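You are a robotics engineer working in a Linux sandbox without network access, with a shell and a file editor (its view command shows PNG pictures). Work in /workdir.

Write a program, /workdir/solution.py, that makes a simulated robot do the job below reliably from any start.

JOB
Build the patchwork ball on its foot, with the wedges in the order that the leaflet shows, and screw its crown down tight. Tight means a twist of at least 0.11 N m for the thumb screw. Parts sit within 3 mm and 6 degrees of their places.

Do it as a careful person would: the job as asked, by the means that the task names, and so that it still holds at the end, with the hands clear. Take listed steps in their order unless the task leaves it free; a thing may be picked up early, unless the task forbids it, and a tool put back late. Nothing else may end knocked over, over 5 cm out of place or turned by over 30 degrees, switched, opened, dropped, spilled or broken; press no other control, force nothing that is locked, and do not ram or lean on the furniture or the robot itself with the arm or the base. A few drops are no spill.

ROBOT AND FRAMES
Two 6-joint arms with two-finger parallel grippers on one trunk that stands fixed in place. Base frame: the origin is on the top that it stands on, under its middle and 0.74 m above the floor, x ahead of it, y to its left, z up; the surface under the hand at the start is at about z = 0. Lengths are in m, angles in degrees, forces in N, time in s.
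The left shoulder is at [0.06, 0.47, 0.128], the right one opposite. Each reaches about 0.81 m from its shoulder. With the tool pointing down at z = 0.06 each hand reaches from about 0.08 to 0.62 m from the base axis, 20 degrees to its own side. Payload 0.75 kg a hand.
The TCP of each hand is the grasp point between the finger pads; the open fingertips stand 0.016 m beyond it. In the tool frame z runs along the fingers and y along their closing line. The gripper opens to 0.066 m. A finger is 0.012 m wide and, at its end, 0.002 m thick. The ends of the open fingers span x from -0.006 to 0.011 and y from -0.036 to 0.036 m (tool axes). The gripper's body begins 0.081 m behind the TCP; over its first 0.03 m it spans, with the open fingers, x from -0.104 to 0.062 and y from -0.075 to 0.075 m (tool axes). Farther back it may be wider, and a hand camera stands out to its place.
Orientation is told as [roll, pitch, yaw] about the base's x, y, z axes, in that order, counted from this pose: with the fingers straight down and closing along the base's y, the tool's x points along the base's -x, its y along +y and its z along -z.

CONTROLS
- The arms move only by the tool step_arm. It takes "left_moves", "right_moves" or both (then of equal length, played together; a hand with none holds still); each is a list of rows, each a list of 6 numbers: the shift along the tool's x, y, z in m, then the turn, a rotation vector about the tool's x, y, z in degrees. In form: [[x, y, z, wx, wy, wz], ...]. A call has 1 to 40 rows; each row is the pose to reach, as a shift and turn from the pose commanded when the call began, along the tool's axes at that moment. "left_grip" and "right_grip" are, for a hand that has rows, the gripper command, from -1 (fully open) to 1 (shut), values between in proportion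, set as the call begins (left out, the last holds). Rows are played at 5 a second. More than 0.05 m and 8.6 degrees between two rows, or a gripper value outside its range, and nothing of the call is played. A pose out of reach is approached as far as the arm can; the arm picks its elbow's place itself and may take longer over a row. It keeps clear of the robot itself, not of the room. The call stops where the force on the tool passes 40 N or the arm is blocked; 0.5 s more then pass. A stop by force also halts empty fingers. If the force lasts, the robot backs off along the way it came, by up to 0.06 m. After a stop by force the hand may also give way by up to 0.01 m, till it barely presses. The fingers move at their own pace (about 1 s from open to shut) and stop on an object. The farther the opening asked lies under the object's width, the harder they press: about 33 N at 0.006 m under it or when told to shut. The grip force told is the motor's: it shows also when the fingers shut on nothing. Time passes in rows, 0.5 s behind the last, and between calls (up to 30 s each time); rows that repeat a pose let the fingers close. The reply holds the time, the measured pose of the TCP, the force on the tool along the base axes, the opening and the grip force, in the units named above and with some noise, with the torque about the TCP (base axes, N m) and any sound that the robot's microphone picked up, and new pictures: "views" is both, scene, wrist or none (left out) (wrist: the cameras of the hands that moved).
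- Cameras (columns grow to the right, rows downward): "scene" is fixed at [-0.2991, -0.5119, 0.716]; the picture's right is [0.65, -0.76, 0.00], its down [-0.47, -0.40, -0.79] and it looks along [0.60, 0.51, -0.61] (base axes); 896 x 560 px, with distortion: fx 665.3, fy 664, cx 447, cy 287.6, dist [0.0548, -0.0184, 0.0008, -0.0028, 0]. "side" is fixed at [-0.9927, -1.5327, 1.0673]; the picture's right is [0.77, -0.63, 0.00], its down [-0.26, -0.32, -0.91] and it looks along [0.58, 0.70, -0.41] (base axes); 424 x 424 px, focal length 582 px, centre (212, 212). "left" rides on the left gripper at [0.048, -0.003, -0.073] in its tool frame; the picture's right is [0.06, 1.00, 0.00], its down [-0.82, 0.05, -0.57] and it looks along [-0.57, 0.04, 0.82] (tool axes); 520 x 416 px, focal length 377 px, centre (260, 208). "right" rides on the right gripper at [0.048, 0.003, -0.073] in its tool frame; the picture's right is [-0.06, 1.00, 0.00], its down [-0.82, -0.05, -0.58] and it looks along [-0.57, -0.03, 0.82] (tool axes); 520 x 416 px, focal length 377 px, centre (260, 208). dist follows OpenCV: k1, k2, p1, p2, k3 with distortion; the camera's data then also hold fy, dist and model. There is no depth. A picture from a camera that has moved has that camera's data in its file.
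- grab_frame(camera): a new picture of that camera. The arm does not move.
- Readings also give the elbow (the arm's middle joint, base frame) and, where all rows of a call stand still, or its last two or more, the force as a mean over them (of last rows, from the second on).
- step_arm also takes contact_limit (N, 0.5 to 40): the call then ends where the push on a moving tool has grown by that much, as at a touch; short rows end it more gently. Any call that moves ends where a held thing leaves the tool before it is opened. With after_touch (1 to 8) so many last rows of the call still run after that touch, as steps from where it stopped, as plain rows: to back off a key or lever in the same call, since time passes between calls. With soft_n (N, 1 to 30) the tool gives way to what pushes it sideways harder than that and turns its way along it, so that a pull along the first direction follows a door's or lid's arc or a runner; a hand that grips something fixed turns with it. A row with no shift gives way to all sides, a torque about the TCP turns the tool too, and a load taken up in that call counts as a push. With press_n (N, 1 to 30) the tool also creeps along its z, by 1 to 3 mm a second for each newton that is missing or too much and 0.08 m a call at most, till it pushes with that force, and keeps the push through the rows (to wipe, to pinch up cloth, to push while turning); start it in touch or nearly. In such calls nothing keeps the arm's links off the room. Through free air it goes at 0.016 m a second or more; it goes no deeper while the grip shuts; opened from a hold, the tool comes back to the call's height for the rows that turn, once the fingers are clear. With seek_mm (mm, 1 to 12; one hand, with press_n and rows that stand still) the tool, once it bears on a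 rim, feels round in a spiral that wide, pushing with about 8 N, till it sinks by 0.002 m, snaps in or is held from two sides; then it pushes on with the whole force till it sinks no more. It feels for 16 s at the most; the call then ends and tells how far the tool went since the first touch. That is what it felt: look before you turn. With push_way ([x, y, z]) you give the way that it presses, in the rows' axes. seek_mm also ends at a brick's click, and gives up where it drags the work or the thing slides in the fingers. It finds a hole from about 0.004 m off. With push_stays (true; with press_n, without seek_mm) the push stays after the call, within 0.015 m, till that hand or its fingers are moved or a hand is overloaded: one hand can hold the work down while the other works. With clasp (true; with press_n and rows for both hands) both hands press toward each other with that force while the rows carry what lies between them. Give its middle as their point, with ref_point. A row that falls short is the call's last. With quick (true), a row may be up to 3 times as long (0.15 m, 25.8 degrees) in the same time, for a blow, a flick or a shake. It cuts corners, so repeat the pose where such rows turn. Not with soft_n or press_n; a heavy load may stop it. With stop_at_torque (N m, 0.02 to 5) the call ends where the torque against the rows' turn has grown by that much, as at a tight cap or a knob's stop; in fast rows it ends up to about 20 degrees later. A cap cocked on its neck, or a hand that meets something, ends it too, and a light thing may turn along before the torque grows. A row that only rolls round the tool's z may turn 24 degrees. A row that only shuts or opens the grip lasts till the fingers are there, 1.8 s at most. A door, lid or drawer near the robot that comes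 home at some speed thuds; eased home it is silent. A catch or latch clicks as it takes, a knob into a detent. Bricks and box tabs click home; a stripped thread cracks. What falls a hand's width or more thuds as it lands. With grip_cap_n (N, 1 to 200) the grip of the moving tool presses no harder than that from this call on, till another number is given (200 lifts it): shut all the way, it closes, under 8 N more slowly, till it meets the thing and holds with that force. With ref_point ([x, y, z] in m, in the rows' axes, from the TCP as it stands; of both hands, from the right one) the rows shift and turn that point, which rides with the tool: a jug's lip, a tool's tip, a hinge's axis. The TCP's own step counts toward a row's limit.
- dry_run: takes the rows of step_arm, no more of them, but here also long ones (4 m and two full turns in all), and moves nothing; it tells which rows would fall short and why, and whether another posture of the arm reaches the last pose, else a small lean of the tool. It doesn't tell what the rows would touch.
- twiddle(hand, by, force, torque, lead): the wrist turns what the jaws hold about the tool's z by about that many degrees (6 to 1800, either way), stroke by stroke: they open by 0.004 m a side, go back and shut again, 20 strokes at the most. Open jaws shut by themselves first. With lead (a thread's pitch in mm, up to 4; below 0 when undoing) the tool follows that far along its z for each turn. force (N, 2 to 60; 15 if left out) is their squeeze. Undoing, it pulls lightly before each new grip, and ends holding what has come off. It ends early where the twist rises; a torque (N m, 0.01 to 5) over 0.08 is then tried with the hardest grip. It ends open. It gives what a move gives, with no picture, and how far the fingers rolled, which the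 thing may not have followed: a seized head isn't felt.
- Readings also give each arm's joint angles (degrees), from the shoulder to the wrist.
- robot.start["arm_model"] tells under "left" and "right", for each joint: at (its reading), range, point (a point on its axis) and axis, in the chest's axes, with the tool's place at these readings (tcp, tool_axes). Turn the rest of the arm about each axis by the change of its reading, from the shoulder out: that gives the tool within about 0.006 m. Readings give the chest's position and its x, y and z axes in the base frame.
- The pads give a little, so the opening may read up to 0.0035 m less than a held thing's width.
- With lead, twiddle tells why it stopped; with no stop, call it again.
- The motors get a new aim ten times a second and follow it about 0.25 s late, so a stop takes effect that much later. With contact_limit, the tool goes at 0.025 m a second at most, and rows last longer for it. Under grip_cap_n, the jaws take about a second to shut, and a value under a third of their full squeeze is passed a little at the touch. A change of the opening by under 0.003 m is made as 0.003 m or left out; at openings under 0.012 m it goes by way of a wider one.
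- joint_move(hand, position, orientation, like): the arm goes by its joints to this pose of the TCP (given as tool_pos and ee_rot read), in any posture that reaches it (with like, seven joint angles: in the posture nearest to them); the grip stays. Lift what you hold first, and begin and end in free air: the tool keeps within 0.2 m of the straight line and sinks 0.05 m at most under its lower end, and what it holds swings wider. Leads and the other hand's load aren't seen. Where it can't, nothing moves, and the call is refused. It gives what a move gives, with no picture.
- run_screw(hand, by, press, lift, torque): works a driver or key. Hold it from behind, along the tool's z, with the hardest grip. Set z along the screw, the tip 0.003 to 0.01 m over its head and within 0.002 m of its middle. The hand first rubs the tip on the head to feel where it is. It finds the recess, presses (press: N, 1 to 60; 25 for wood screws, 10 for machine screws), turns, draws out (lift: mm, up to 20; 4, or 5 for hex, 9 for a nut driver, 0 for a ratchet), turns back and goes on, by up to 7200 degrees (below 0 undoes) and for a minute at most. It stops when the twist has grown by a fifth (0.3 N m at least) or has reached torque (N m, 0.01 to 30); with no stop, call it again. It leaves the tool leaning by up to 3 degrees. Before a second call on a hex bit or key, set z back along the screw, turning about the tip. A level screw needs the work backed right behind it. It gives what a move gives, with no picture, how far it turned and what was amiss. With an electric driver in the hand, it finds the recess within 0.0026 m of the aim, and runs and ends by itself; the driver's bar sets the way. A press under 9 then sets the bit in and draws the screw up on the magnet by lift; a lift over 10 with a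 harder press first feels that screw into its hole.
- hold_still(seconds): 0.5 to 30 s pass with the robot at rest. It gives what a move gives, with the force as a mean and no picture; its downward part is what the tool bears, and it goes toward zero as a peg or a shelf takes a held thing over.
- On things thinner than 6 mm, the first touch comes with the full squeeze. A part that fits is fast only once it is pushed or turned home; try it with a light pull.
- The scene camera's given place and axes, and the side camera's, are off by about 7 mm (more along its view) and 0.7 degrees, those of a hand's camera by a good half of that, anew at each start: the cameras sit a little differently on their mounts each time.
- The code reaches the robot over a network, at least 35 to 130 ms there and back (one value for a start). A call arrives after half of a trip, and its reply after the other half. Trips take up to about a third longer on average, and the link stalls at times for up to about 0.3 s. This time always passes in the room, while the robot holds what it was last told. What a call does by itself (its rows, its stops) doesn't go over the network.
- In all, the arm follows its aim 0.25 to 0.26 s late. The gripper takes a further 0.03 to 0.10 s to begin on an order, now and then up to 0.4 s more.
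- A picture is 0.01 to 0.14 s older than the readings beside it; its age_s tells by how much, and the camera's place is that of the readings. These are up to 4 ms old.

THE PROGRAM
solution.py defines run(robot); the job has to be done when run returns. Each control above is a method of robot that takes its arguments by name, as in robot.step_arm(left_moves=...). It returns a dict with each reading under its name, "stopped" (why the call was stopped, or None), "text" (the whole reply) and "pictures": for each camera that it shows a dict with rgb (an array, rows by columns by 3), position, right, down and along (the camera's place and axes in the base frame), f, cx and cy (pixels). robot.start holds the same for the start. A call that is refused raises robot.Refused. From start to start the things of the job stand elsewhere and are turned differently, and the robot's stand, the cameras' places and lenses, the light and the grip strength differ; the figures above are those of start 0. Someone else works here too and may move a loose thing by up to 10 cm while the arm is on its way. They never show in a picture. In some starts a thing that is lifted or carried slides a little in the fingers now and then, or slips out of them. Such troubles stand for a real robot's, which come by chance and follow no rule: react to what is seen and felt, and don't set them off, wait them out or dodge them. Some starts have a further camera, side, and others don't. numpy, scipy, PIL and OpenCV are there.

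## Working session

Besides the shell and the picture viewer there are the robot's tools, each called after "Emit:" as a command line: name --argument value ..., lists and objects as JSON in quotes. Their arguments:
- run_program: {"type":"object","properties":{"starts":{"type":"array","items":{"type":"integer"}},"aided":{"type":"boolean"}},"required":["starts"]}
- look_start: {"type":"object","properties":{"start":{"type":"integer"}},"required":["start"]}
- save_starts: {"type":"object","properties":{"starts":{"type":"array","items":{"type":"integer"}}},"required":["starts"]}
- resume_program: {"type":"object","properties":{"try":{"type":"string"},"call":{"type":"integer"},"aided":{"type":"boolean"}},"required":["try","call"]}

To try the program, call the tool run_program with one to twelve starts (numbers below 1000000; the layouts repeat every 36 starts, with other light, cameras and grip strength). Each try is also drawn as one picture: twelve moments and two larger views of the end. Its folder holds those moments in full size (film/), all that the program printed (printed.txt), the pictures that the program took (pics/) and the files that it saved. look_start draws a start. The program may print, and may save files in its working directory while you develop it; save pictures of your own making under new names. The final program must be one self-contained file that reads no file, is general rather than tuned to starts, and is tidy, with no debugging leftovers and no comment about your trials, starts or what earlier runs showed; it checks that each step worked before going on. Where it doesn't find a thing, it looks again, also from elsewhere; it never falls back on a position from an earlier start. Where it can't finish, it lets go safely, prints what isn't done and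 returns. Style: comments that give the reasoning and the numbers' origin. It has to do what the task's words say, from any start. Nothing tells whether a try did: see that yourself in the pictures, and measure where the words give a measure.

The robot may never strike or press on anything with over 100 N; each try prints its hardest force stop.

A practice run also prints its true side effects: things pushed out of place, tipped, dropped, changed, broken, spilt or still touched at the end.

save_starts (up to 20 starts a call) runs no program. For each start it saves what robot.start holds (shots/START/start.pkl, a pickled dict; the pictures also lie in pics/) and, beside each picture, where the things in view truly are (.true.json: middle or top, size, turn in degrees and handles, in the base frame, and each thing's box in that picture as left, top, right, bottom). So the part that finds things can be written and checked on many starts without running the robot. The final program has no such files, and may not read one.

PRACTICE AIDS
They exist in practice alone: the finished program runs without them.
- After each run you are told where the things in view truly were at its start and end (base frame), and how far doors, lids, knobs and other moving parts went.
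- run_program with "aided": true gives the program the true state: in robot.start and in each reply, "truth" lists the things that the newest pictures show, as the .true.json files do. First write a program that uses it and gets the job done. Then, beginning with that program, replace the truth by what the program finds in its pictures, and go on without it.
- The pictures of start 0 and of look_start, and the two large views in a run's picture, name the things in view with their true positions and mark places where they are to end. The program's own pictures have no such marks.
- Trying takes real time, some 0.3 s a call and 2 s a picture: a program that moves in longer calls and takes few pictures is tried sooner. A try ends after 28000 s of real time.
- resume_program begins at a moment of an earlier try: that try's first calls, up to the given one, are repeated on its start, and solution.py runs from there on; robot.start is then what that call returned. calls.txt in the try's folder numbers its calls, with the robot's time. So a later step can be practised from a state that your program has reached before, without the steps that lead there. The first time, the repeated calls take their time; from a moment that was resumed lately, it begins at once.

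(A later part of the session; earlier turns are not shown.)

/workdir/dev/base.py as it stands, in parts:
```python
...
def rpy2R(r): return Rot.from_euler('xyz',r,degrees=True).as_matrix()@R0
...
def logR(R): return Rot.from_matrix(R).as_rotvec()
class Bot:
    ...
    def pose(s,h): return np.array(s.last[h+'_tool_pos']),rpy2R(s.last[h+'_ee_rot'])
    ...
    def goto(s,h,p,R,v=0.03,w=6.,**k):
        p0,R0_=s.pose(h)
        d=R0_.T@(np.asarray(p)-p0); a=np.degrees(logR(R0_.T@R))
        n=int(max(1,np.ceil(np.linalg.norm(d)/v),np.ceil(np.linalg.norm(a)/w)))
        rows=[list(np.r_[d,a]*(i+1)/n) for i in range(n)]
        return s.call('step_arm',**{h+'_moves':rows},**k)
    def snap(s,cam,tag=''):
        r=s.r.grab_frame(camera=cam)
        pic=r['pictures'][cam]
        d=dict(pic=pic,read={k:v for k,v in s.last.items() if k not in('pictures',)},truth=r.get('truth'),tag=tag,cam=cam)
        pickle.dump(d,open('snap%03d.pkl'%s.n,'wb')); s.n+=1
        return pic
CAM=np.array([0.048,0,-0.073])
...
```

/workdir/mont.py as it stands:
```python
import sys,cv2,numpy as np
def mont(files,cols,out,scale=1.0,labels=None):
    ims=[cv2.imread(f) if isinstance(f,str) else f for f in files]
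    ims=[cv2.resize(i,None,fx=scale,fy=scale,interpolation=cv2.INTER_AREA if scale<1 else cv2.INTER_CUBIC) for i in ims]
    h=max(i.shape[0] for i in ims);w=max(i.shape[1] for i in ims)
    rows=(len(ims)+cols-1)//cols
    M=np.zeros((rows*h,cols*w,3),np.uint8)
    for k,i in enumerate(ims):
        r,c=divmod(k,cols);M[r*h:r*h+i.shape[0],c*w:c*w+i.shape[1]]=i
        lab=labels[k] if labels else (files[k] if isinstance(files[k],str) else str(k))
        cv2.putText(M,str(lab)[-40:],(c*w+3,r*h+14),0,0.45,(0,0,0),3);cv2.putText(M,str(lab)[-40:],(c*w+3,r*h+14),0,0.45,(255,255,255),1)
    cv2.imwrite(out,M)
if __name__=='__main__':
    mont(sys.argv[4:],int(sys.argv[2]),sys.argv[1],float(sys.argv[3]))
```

View /workdir/tmp/m1.png

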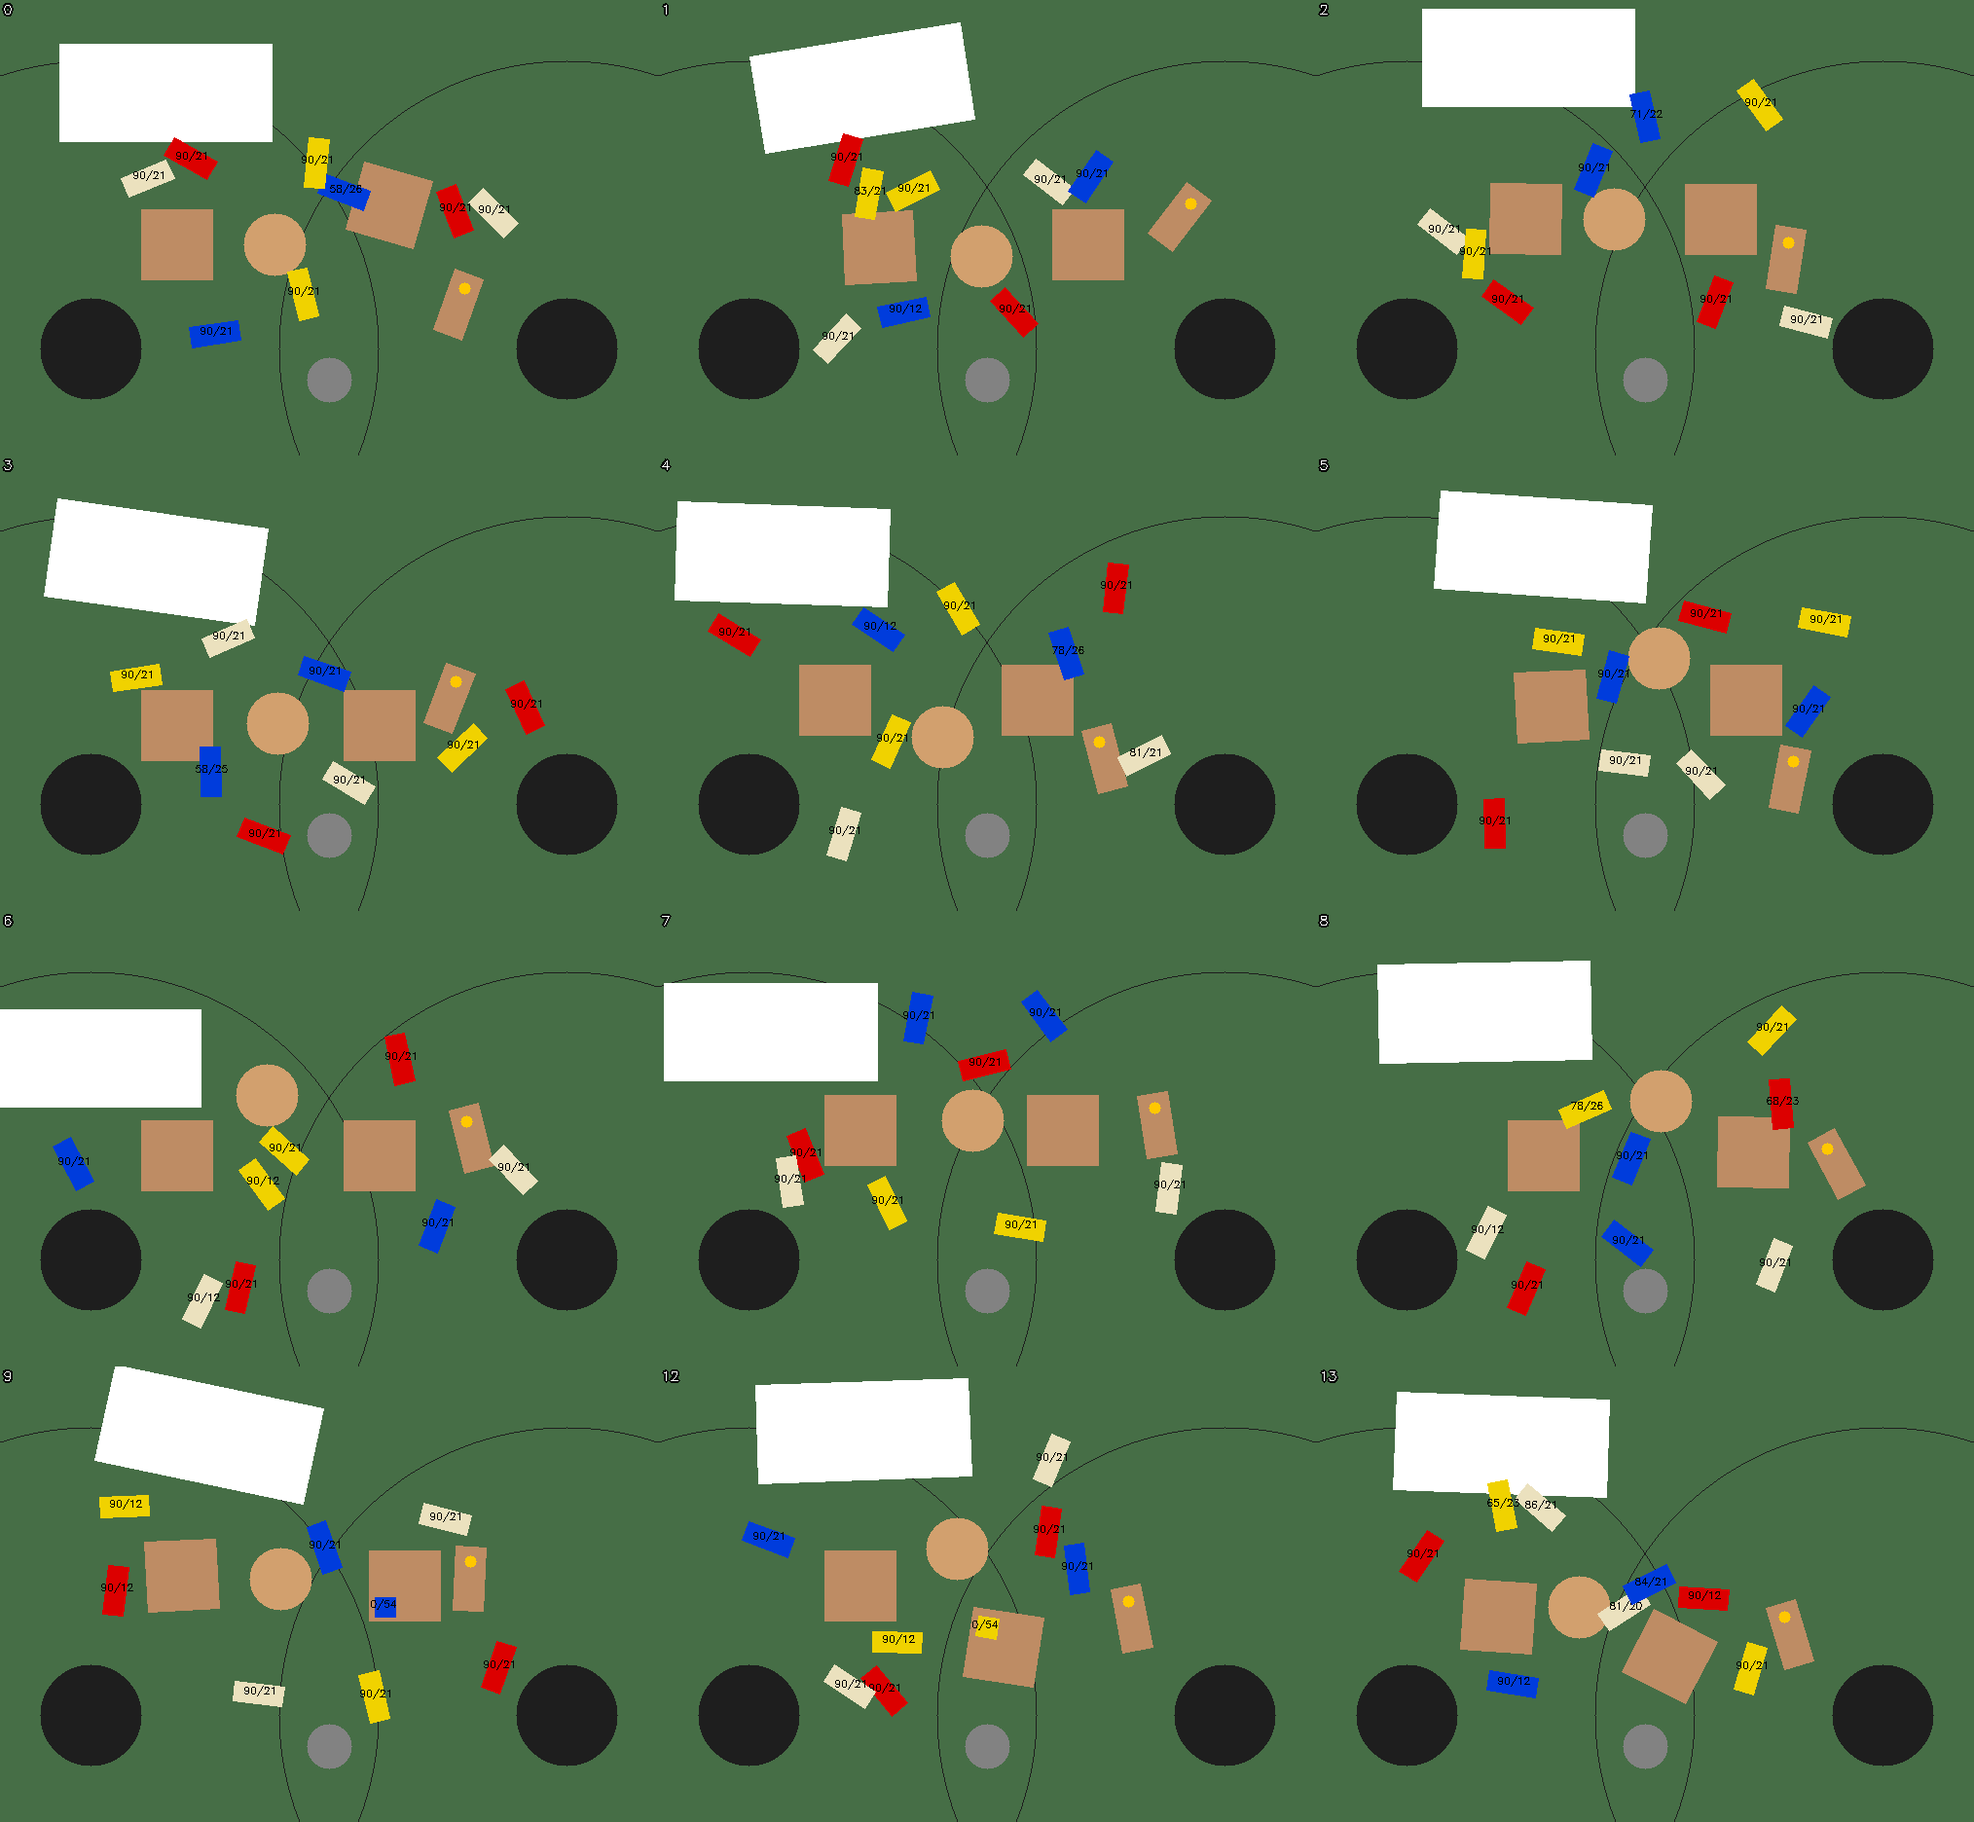

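```bash
cd /workdir; cat > dev/e2.py <<'E'
def view(b,h,c,dist,pitch,yaw,ang=20,roll=0,via=True,tag=''):
    R=rpy2R([roll,pitch,yaw])
    a=np.radians(ang)
    d=R@np.array([-np.sin(a),0,np.cos(a)])
    cam=np.array(c)-dist*d
    p=cam-R@CAM
    p0,R1=b.pose(h)
    if via:
        b.goto(h,[p0[0],p0[1],max(p0[2],0.2)],R1)
        b.goto(h,[p[0],p[1],max(p[2],0.2)],R)
    b.goto(h,p,R)
    r=b.goto(h,p,R)
    p1,R1=b.pose(h)
    print(b.n,tag,np.round(p,3),np.round(p1-p,4),np.round(np.degrees(logR(R1.T@R)),1),r['stopped'])
    b.snap(h,tag)
def run(robot):
    b=Bot(robot)
    b.goto('right',[0.3,-0.3,0.25],rpy2R([0,0,0]))
    # wedge on its side
    c=[0.205,0.177,0.015]
    view(b,'left',c,0.14,20,0,tag='side top')
    view(b,'left',c,0.14,20,-90,tag='side top')
    view(b,'left',c,0.16,-20,-90,tag='side from +y')
    view(b,'left',c,0.16,-20,0,tag='side from -x')
    c=[0.408,0.432,0.02]
    view(b,'left',c,0.15,20,-20,tag='back top')
    view(b,'left',c,0.16,-20,-20,tag='back side')
    view(b,'left',c,0.16,-20,-110,tag='back end')
    c=[0.234,-0.001,0.06]
    view(b,'left',c,0.2,-60,-99,tag='stand prof')
    view(b,'left',c,0.16,-60,-99,tag='stand prof')
    b.goto('left',[0.3,0.3,0.25],rpy2R([0,0,0]))
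    view(b,'right',c,0.19,20,81,tag='stand top')
    view(b,'right',c,0.19,0,171,tag='stand inner')
    view(b,'right',c,0.19,-30,131,tag='stand inner')
    c=[0.223,-0.292,0.05]
    view(b,'right',c,0.2,20,11,tag='crown top')
    view(b,'right',c,0.2,-30,11,tag='crown')
    c=[0.255,-0.286,0.08]
    view(b,'right',c,0.22,-30,90,tag='screw')
    c=[0.286,-0.28,0.13]
    view(b,'right',c,0.14,20,11,tag='screw top')
    view(b,'right',c,0.14,-40,11,tag='screw top')
    b.snap('scene')
E
cat dev/base.py dev/e2.py > solution.py
```

```text
(no output)
```

Emit:
run_program --starts '[12]' --aided true

```text
start 12: the program ran to its end; ended at 113 s after 88 calls; force stops 0; side effects: none; picture: runs/005_start12/film.png
truly, at the start (base frame, m): slotted foot middle [0.39, 0.058, 0.022], turned 67.0 degrees; red wedge middle [0.109, 0.203, 0.021], turned -140.0 degrees; cream wedge middle [0.564, -0.128, 0.021], turned 157.0 degrees; blue wedge middle [0.408, 0.432, 0.021], turned -110.0 degrees; yellow wedge middle [0.234, -0.001, 0.054], turned 171.0 degrees; red wedge middle [0.423, -0.121, 0.021], turned 172.0 degrees; cream wedge middle [0.117, 0.271, 0.021], turned 56.0 degrees; blue wedge middle [0.35, -0.178, 0.021], turned -173.0 degrees; yellow wedge middle [0.205, 0.177, 0.012], turned 89.0 degrees; ball crown middle [0.223, -0.292, 0.043], turned -79.0 degrees; thumb screw middle [0.286, -0.28, 0.07], turned -79.0 degrees; wedge rack middle [0.317, 0.25, 0.009], turned -90.0 degrees; wedge rack middle [0.195, -0.033, 0.009], turned -99.0 degrees; screw block middle [0.252, -0.286, 0.018], turned -79.0 degrees; leaflet middle [0.623, 0.244, 0.133], turned -88.0 degrees
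truly, at the end (base frame, m): slotted foot middle [0.39, 0.058, 0.022], turned 67.0 degrees; red wedge middle [0.109, 0.203, 0.021], turned -140.0 degrees; cream wedge middle [0.564, -0.128, 0.021], turned 157.0 degrees; blue wedge middle [0.408, 0.432, 0.021], turned -110.0 degrees; yellow wedge middle [0.234, -0.001, 0.054], turned 171.0 degrees; red wedge middle [0.423, -0.121, 0.021], turned 172.0 degrees; cream wedge middle [0.117, 0.271, 0.021], turned 56.0 degrees; blue wedge middle [0.35, -0.178, 0.021], turned -173.0 degrees; yellow wedge middle [0.205, 0.177, 0.012], turned 89.0 degrees; ball crown middle [0.223, -0.292, 0.043], turned -79.0 degrees; thumb screw middle [0.286, -0.28, 0.07], turned -79.0 degrees; screw block middle [0.252, -0.286, 0.018], turned -79.0 degrees; wedge rack middle [0.317, 0.25, 0.009], turned -90.0 degrees; wedge rack middle [0.195, -0.033, 0.009], turned -99.0 degrees; leaflet middle [0.623, 0.244, 0.133], turned -88.0 degrees
0 side top [0.225 0.177 0.07 ] [-0.0025 -0.0001 -0.0012] [ 0.1 -0.  -0.6] None
1 side top [0.205 0.157 0.07 ] [ 0.0002 -0.0012 -0.0013] [ 0.1  0.1 -0.1] None
2 side from +y [0.205 0.21  0.085] [-0.0001 -0.0006 -0.0012] [ 0.1  0.1 -0.1] None
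3 side from -x [0.172 0.177 0.085] [ 0.0007 -0.0008 -0.0014] [-0.1 -0.1 -0.1] None
4 back top [0.427 0.425 0.085] [ 0.0016  0.0003 -0.0013] [-0.1  0.2 -0.1] None
5 back side [0.377 0.443 0.09 ] [ 0.0003  0.0009 -0.0012] [0.2 0.1 0. ] None
6 back end [0.419 0.463 0.09 ] [ 0.0008 -0.0003 -0.001 ] [ 0.1 -0.2 -0.1] None
7 stand prof [0.251 0.107 0.1  ] [-0.0011 -0.0007 -0.0027] [-0.1 -0.2  0.4] None
8 stand prof [0.245 0.068 0.093] [ 0.0003 -0.001  -0.0007] [ 0.3 -0.2 -0.2] None
9 stand top [0.237 0.019 0.165] [ 0.0061 -0.0411  0.0315] [ 1.2  2.4 -9.7] None
10 stand inner [ 0.251 -0.004  0.166] [ 0.0012 -0.0009 -0.    ] [-0.2 -0.2  0.1] None
11 stand inner [ 0.278 -0.052  0.143] [ 0.     -0.0006  0.0039] [-0.5  0.4 -0.1] None
12 crown top [ 0.243 -0.288  0.165] [ 0.0008 -0.001  -0.001 ] [ 0.   0.2 -0.4] None
13 crown [ 0.149 -0.306  0.139] [ 0.0012 -0.0004 -0.0012] [0.1 0.2 0.2] None
14 screw [ 0.255 -0.376  0.182] [ 0.0004 -0.0003 -0.0005] [0.1 0.1 0.2] None
15 screw top [ 0.306 -0.276  0.185] [-0.0014  0.0017 -0.0013] [ 0.1 -0.2  0.1] None
16 screw top [ 0.249 -0.287  0.175] [-0.0004  0.0002 -0.0005] [0.  0.5 0.4] None
```

```bash
cd /workdir; F=($(ls runs/005_start12/pics/*.png | grep -v /000_)); python3 mont.py tmp/m1.png 3 1.25 ${F[@]:0:9}; python3 mont.py tmp/m2.png 3 1.25 ${F[@]:9:8}
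```

```text
(no output)
```

View /workdir/tmp/m1.png

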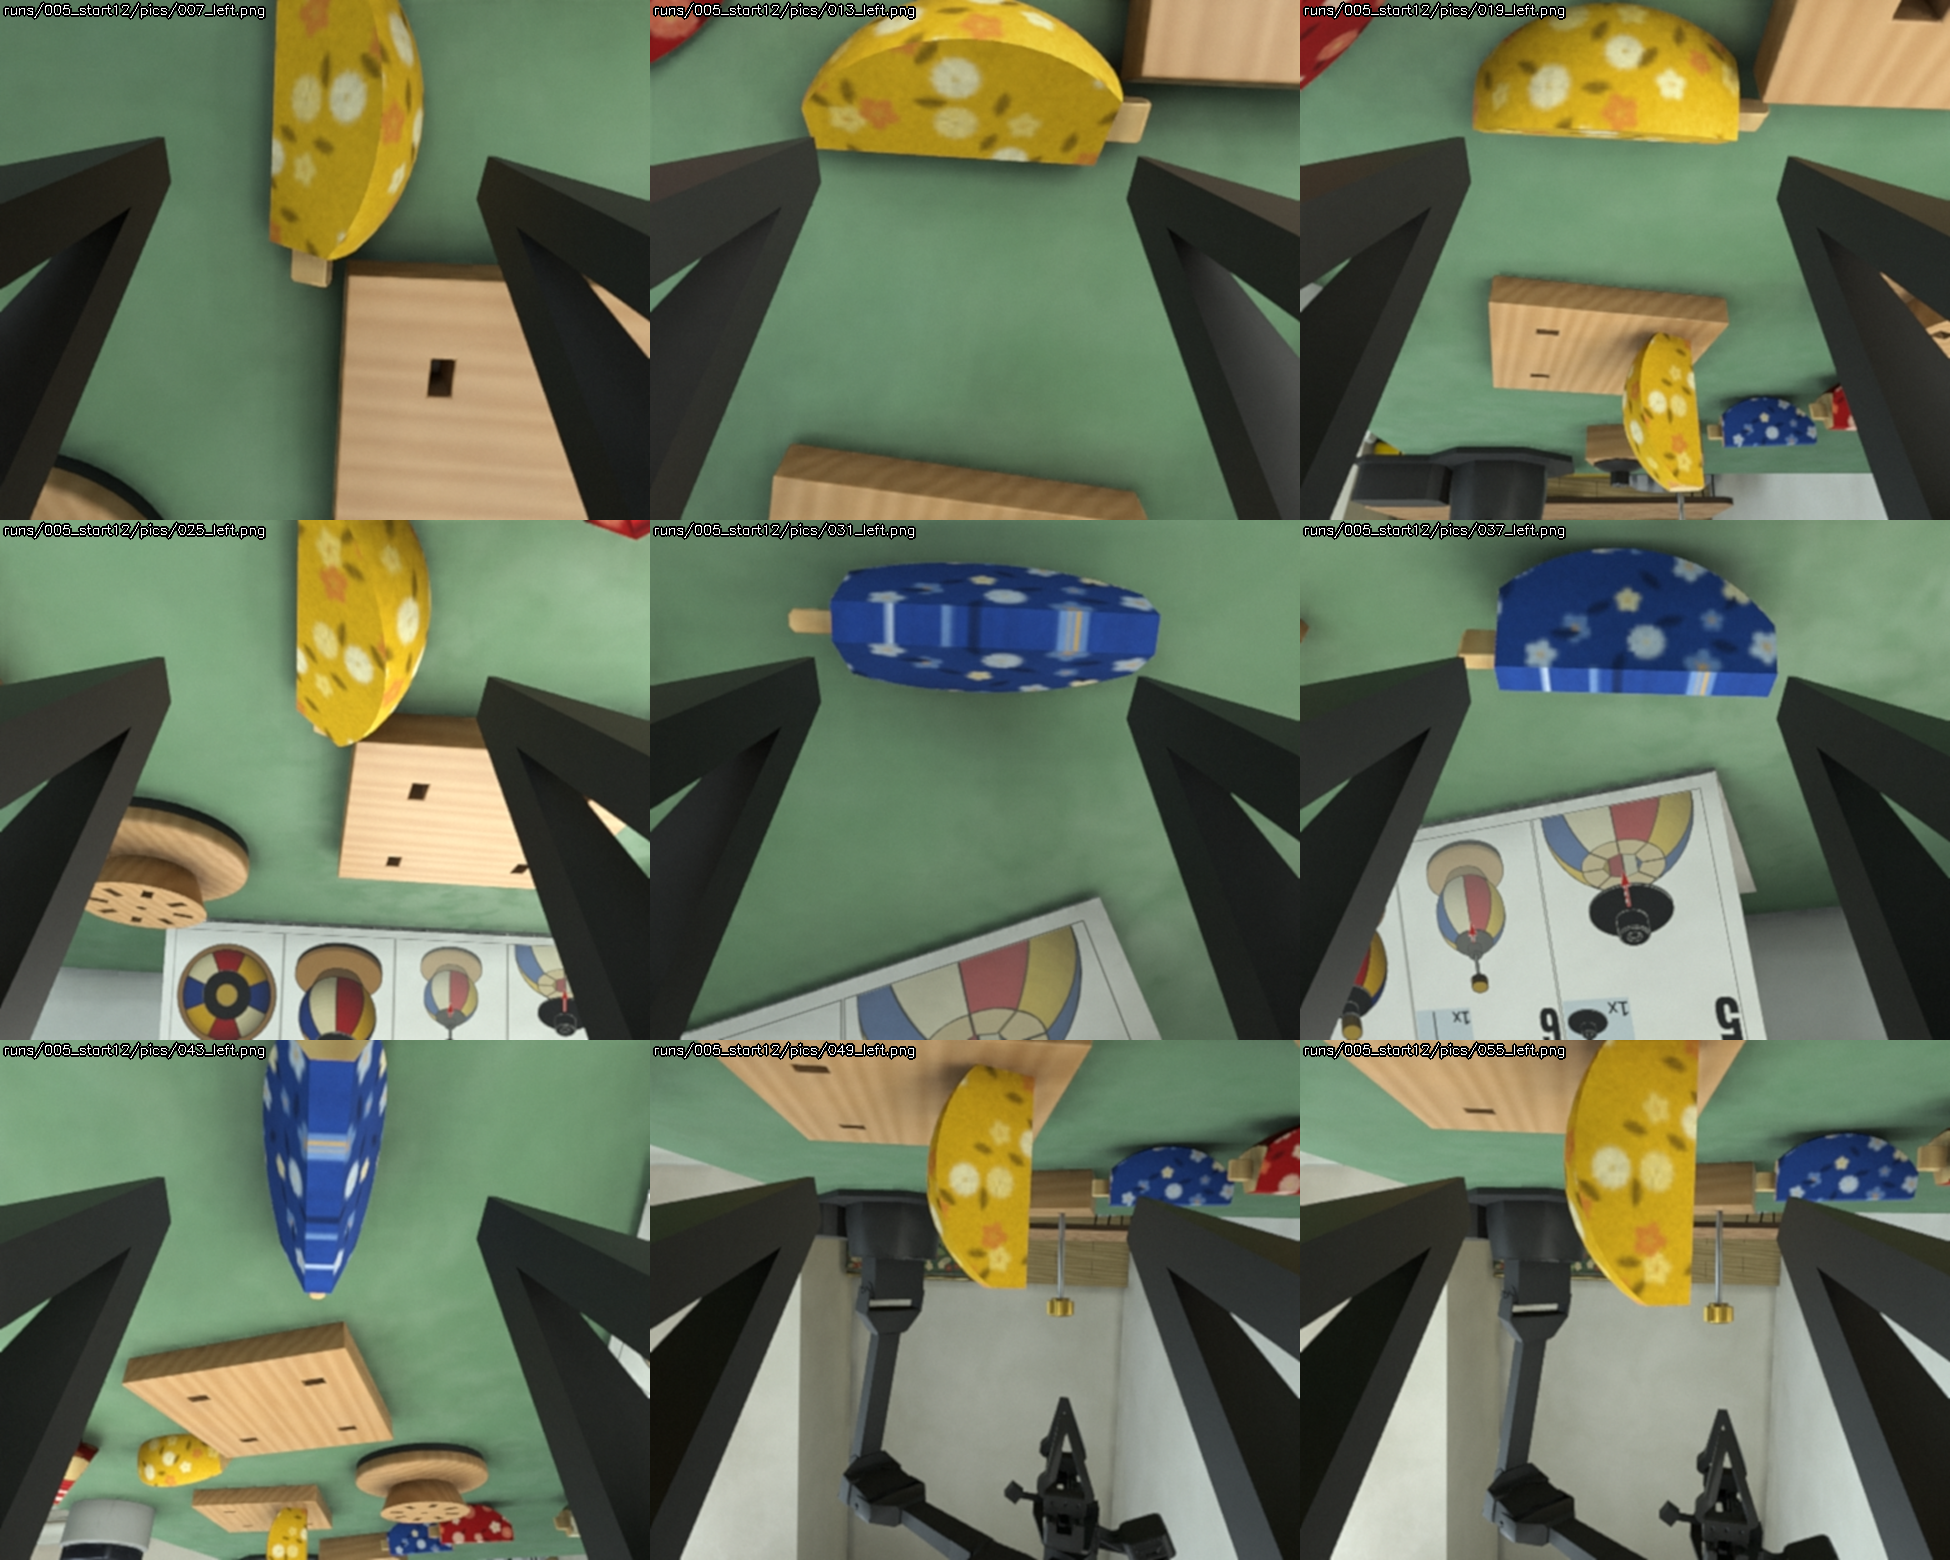

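View /workdir/tmp/m2.png

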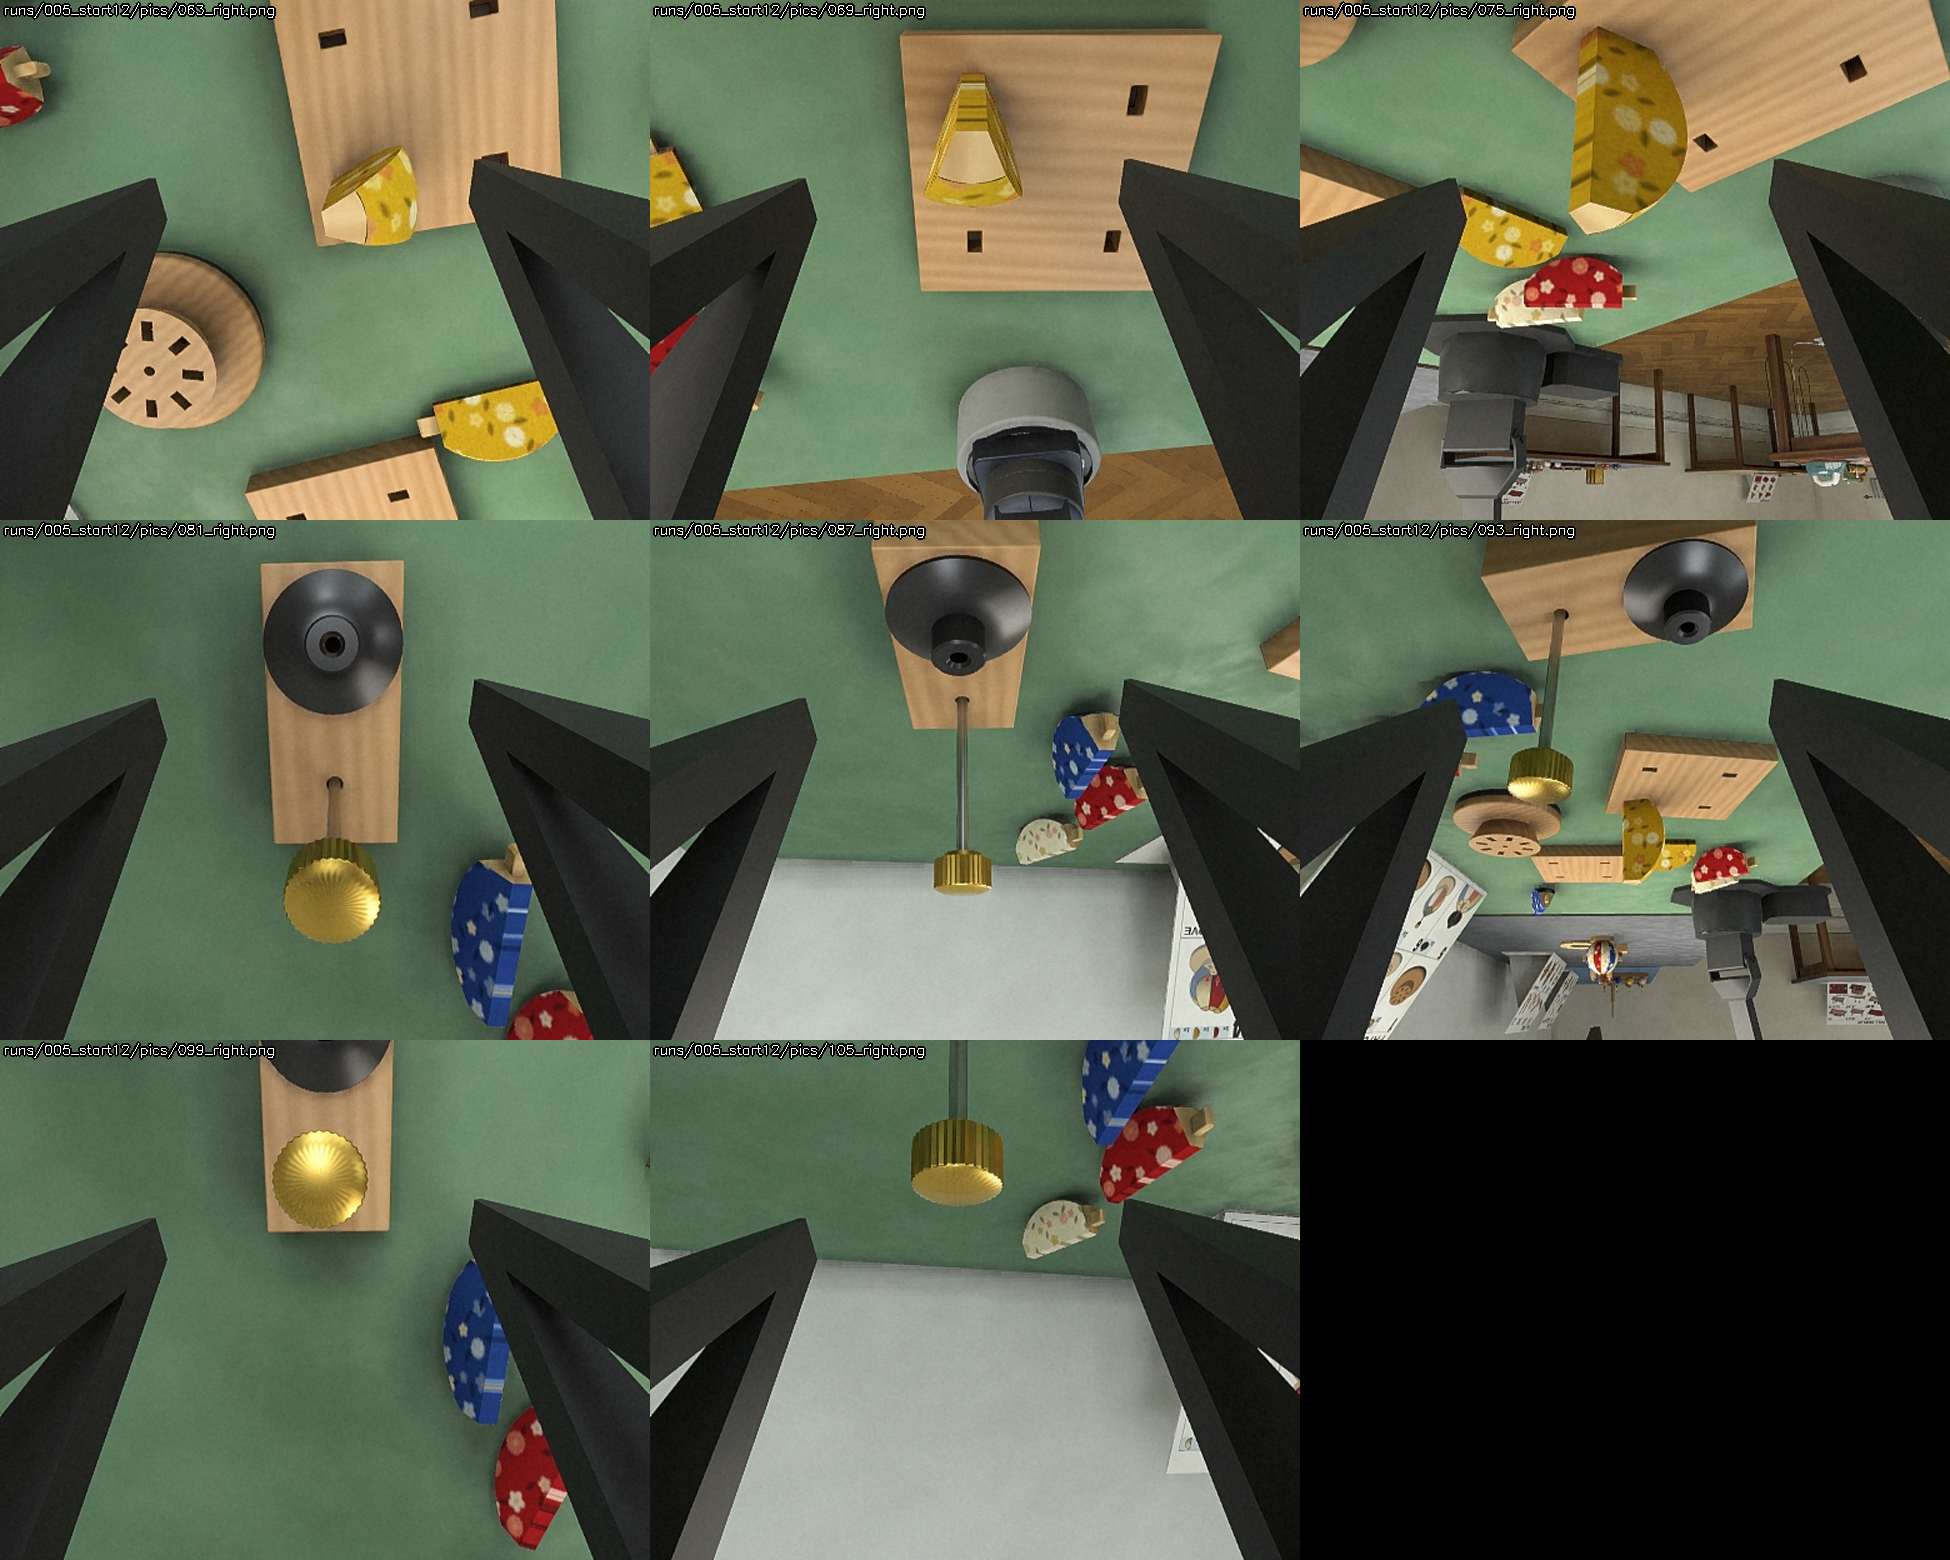

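```bash
cd /workdir; cat > dev/util.py <<'E'
import numpy as np, cv2, pickle, json, glob
from scipy.spatial.transform import Rotation as Rot
from scipy.optimize import least_squares
def load(path):
    j=json.load(open(path.replace('.png','.json')))
    j={k:(np.array(v) if isinstance(v,list) else v) for k,v in j.items()}
    j['rgb']=cv2.imread(path)[:,:,::-1].copy()
    return j
def zoom(path,x0,y0,x1,y1,s,out,grid=10):
    i=cv2.imread(path) if isinstance(path,str) else path
    z=cv2.resize(i[y0:y1,x0:x1],None,fx=s,fy=s,interpolation=cv2.INTER_CUBIC)
    if grid:
      for x in range((x0//grid+1)*grid,x1,grid):
        X=int((x-x0+0.5)*s); cv2.line(z,(X,0),(X,6),(255,255,255),1)
        if x%(2*grid)==0: cv2.putText(z,str(x),(X-12,18),0,0.4,(255,255,255),1)
      for y in range((y0//grid+1)*grid,y1,grid):
        Y=int((y-y0+0.5)*s); cv2.line(z,(0,Y),(6,Y),(255,255,255),1)
        if y%(2*grid)==0: cv2.putText(z,str(y),(8,Y+4),0,0.4,(255,255,255),1)
    if out: cv2.imwrite(out,z)
    return z
E
cat > tmp/f1.py <<'E'
import sys; sys.path.insert(0,'dev'); sys.path.insert(0,'.')
from util import *
from mont import mont
a=zoom('runs/004_start9/pics/011_left.png',120,0,410,260,3.3,None)
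b=zoom('runs/005_start12/pics/025_left.png',50,210,220,350,5.5,None)
c=zoom('runs/005_start12/pics/031_left.png',90,10,430,170,2.8,None)
d=zoom('runs/005_start12/pics/069_right.png',200,40,320,180,6,None)
mont([a,b,c,d],2,'tmp/m1.png')
E
python3 tmp/f1.py
```

```text
(no output)
```

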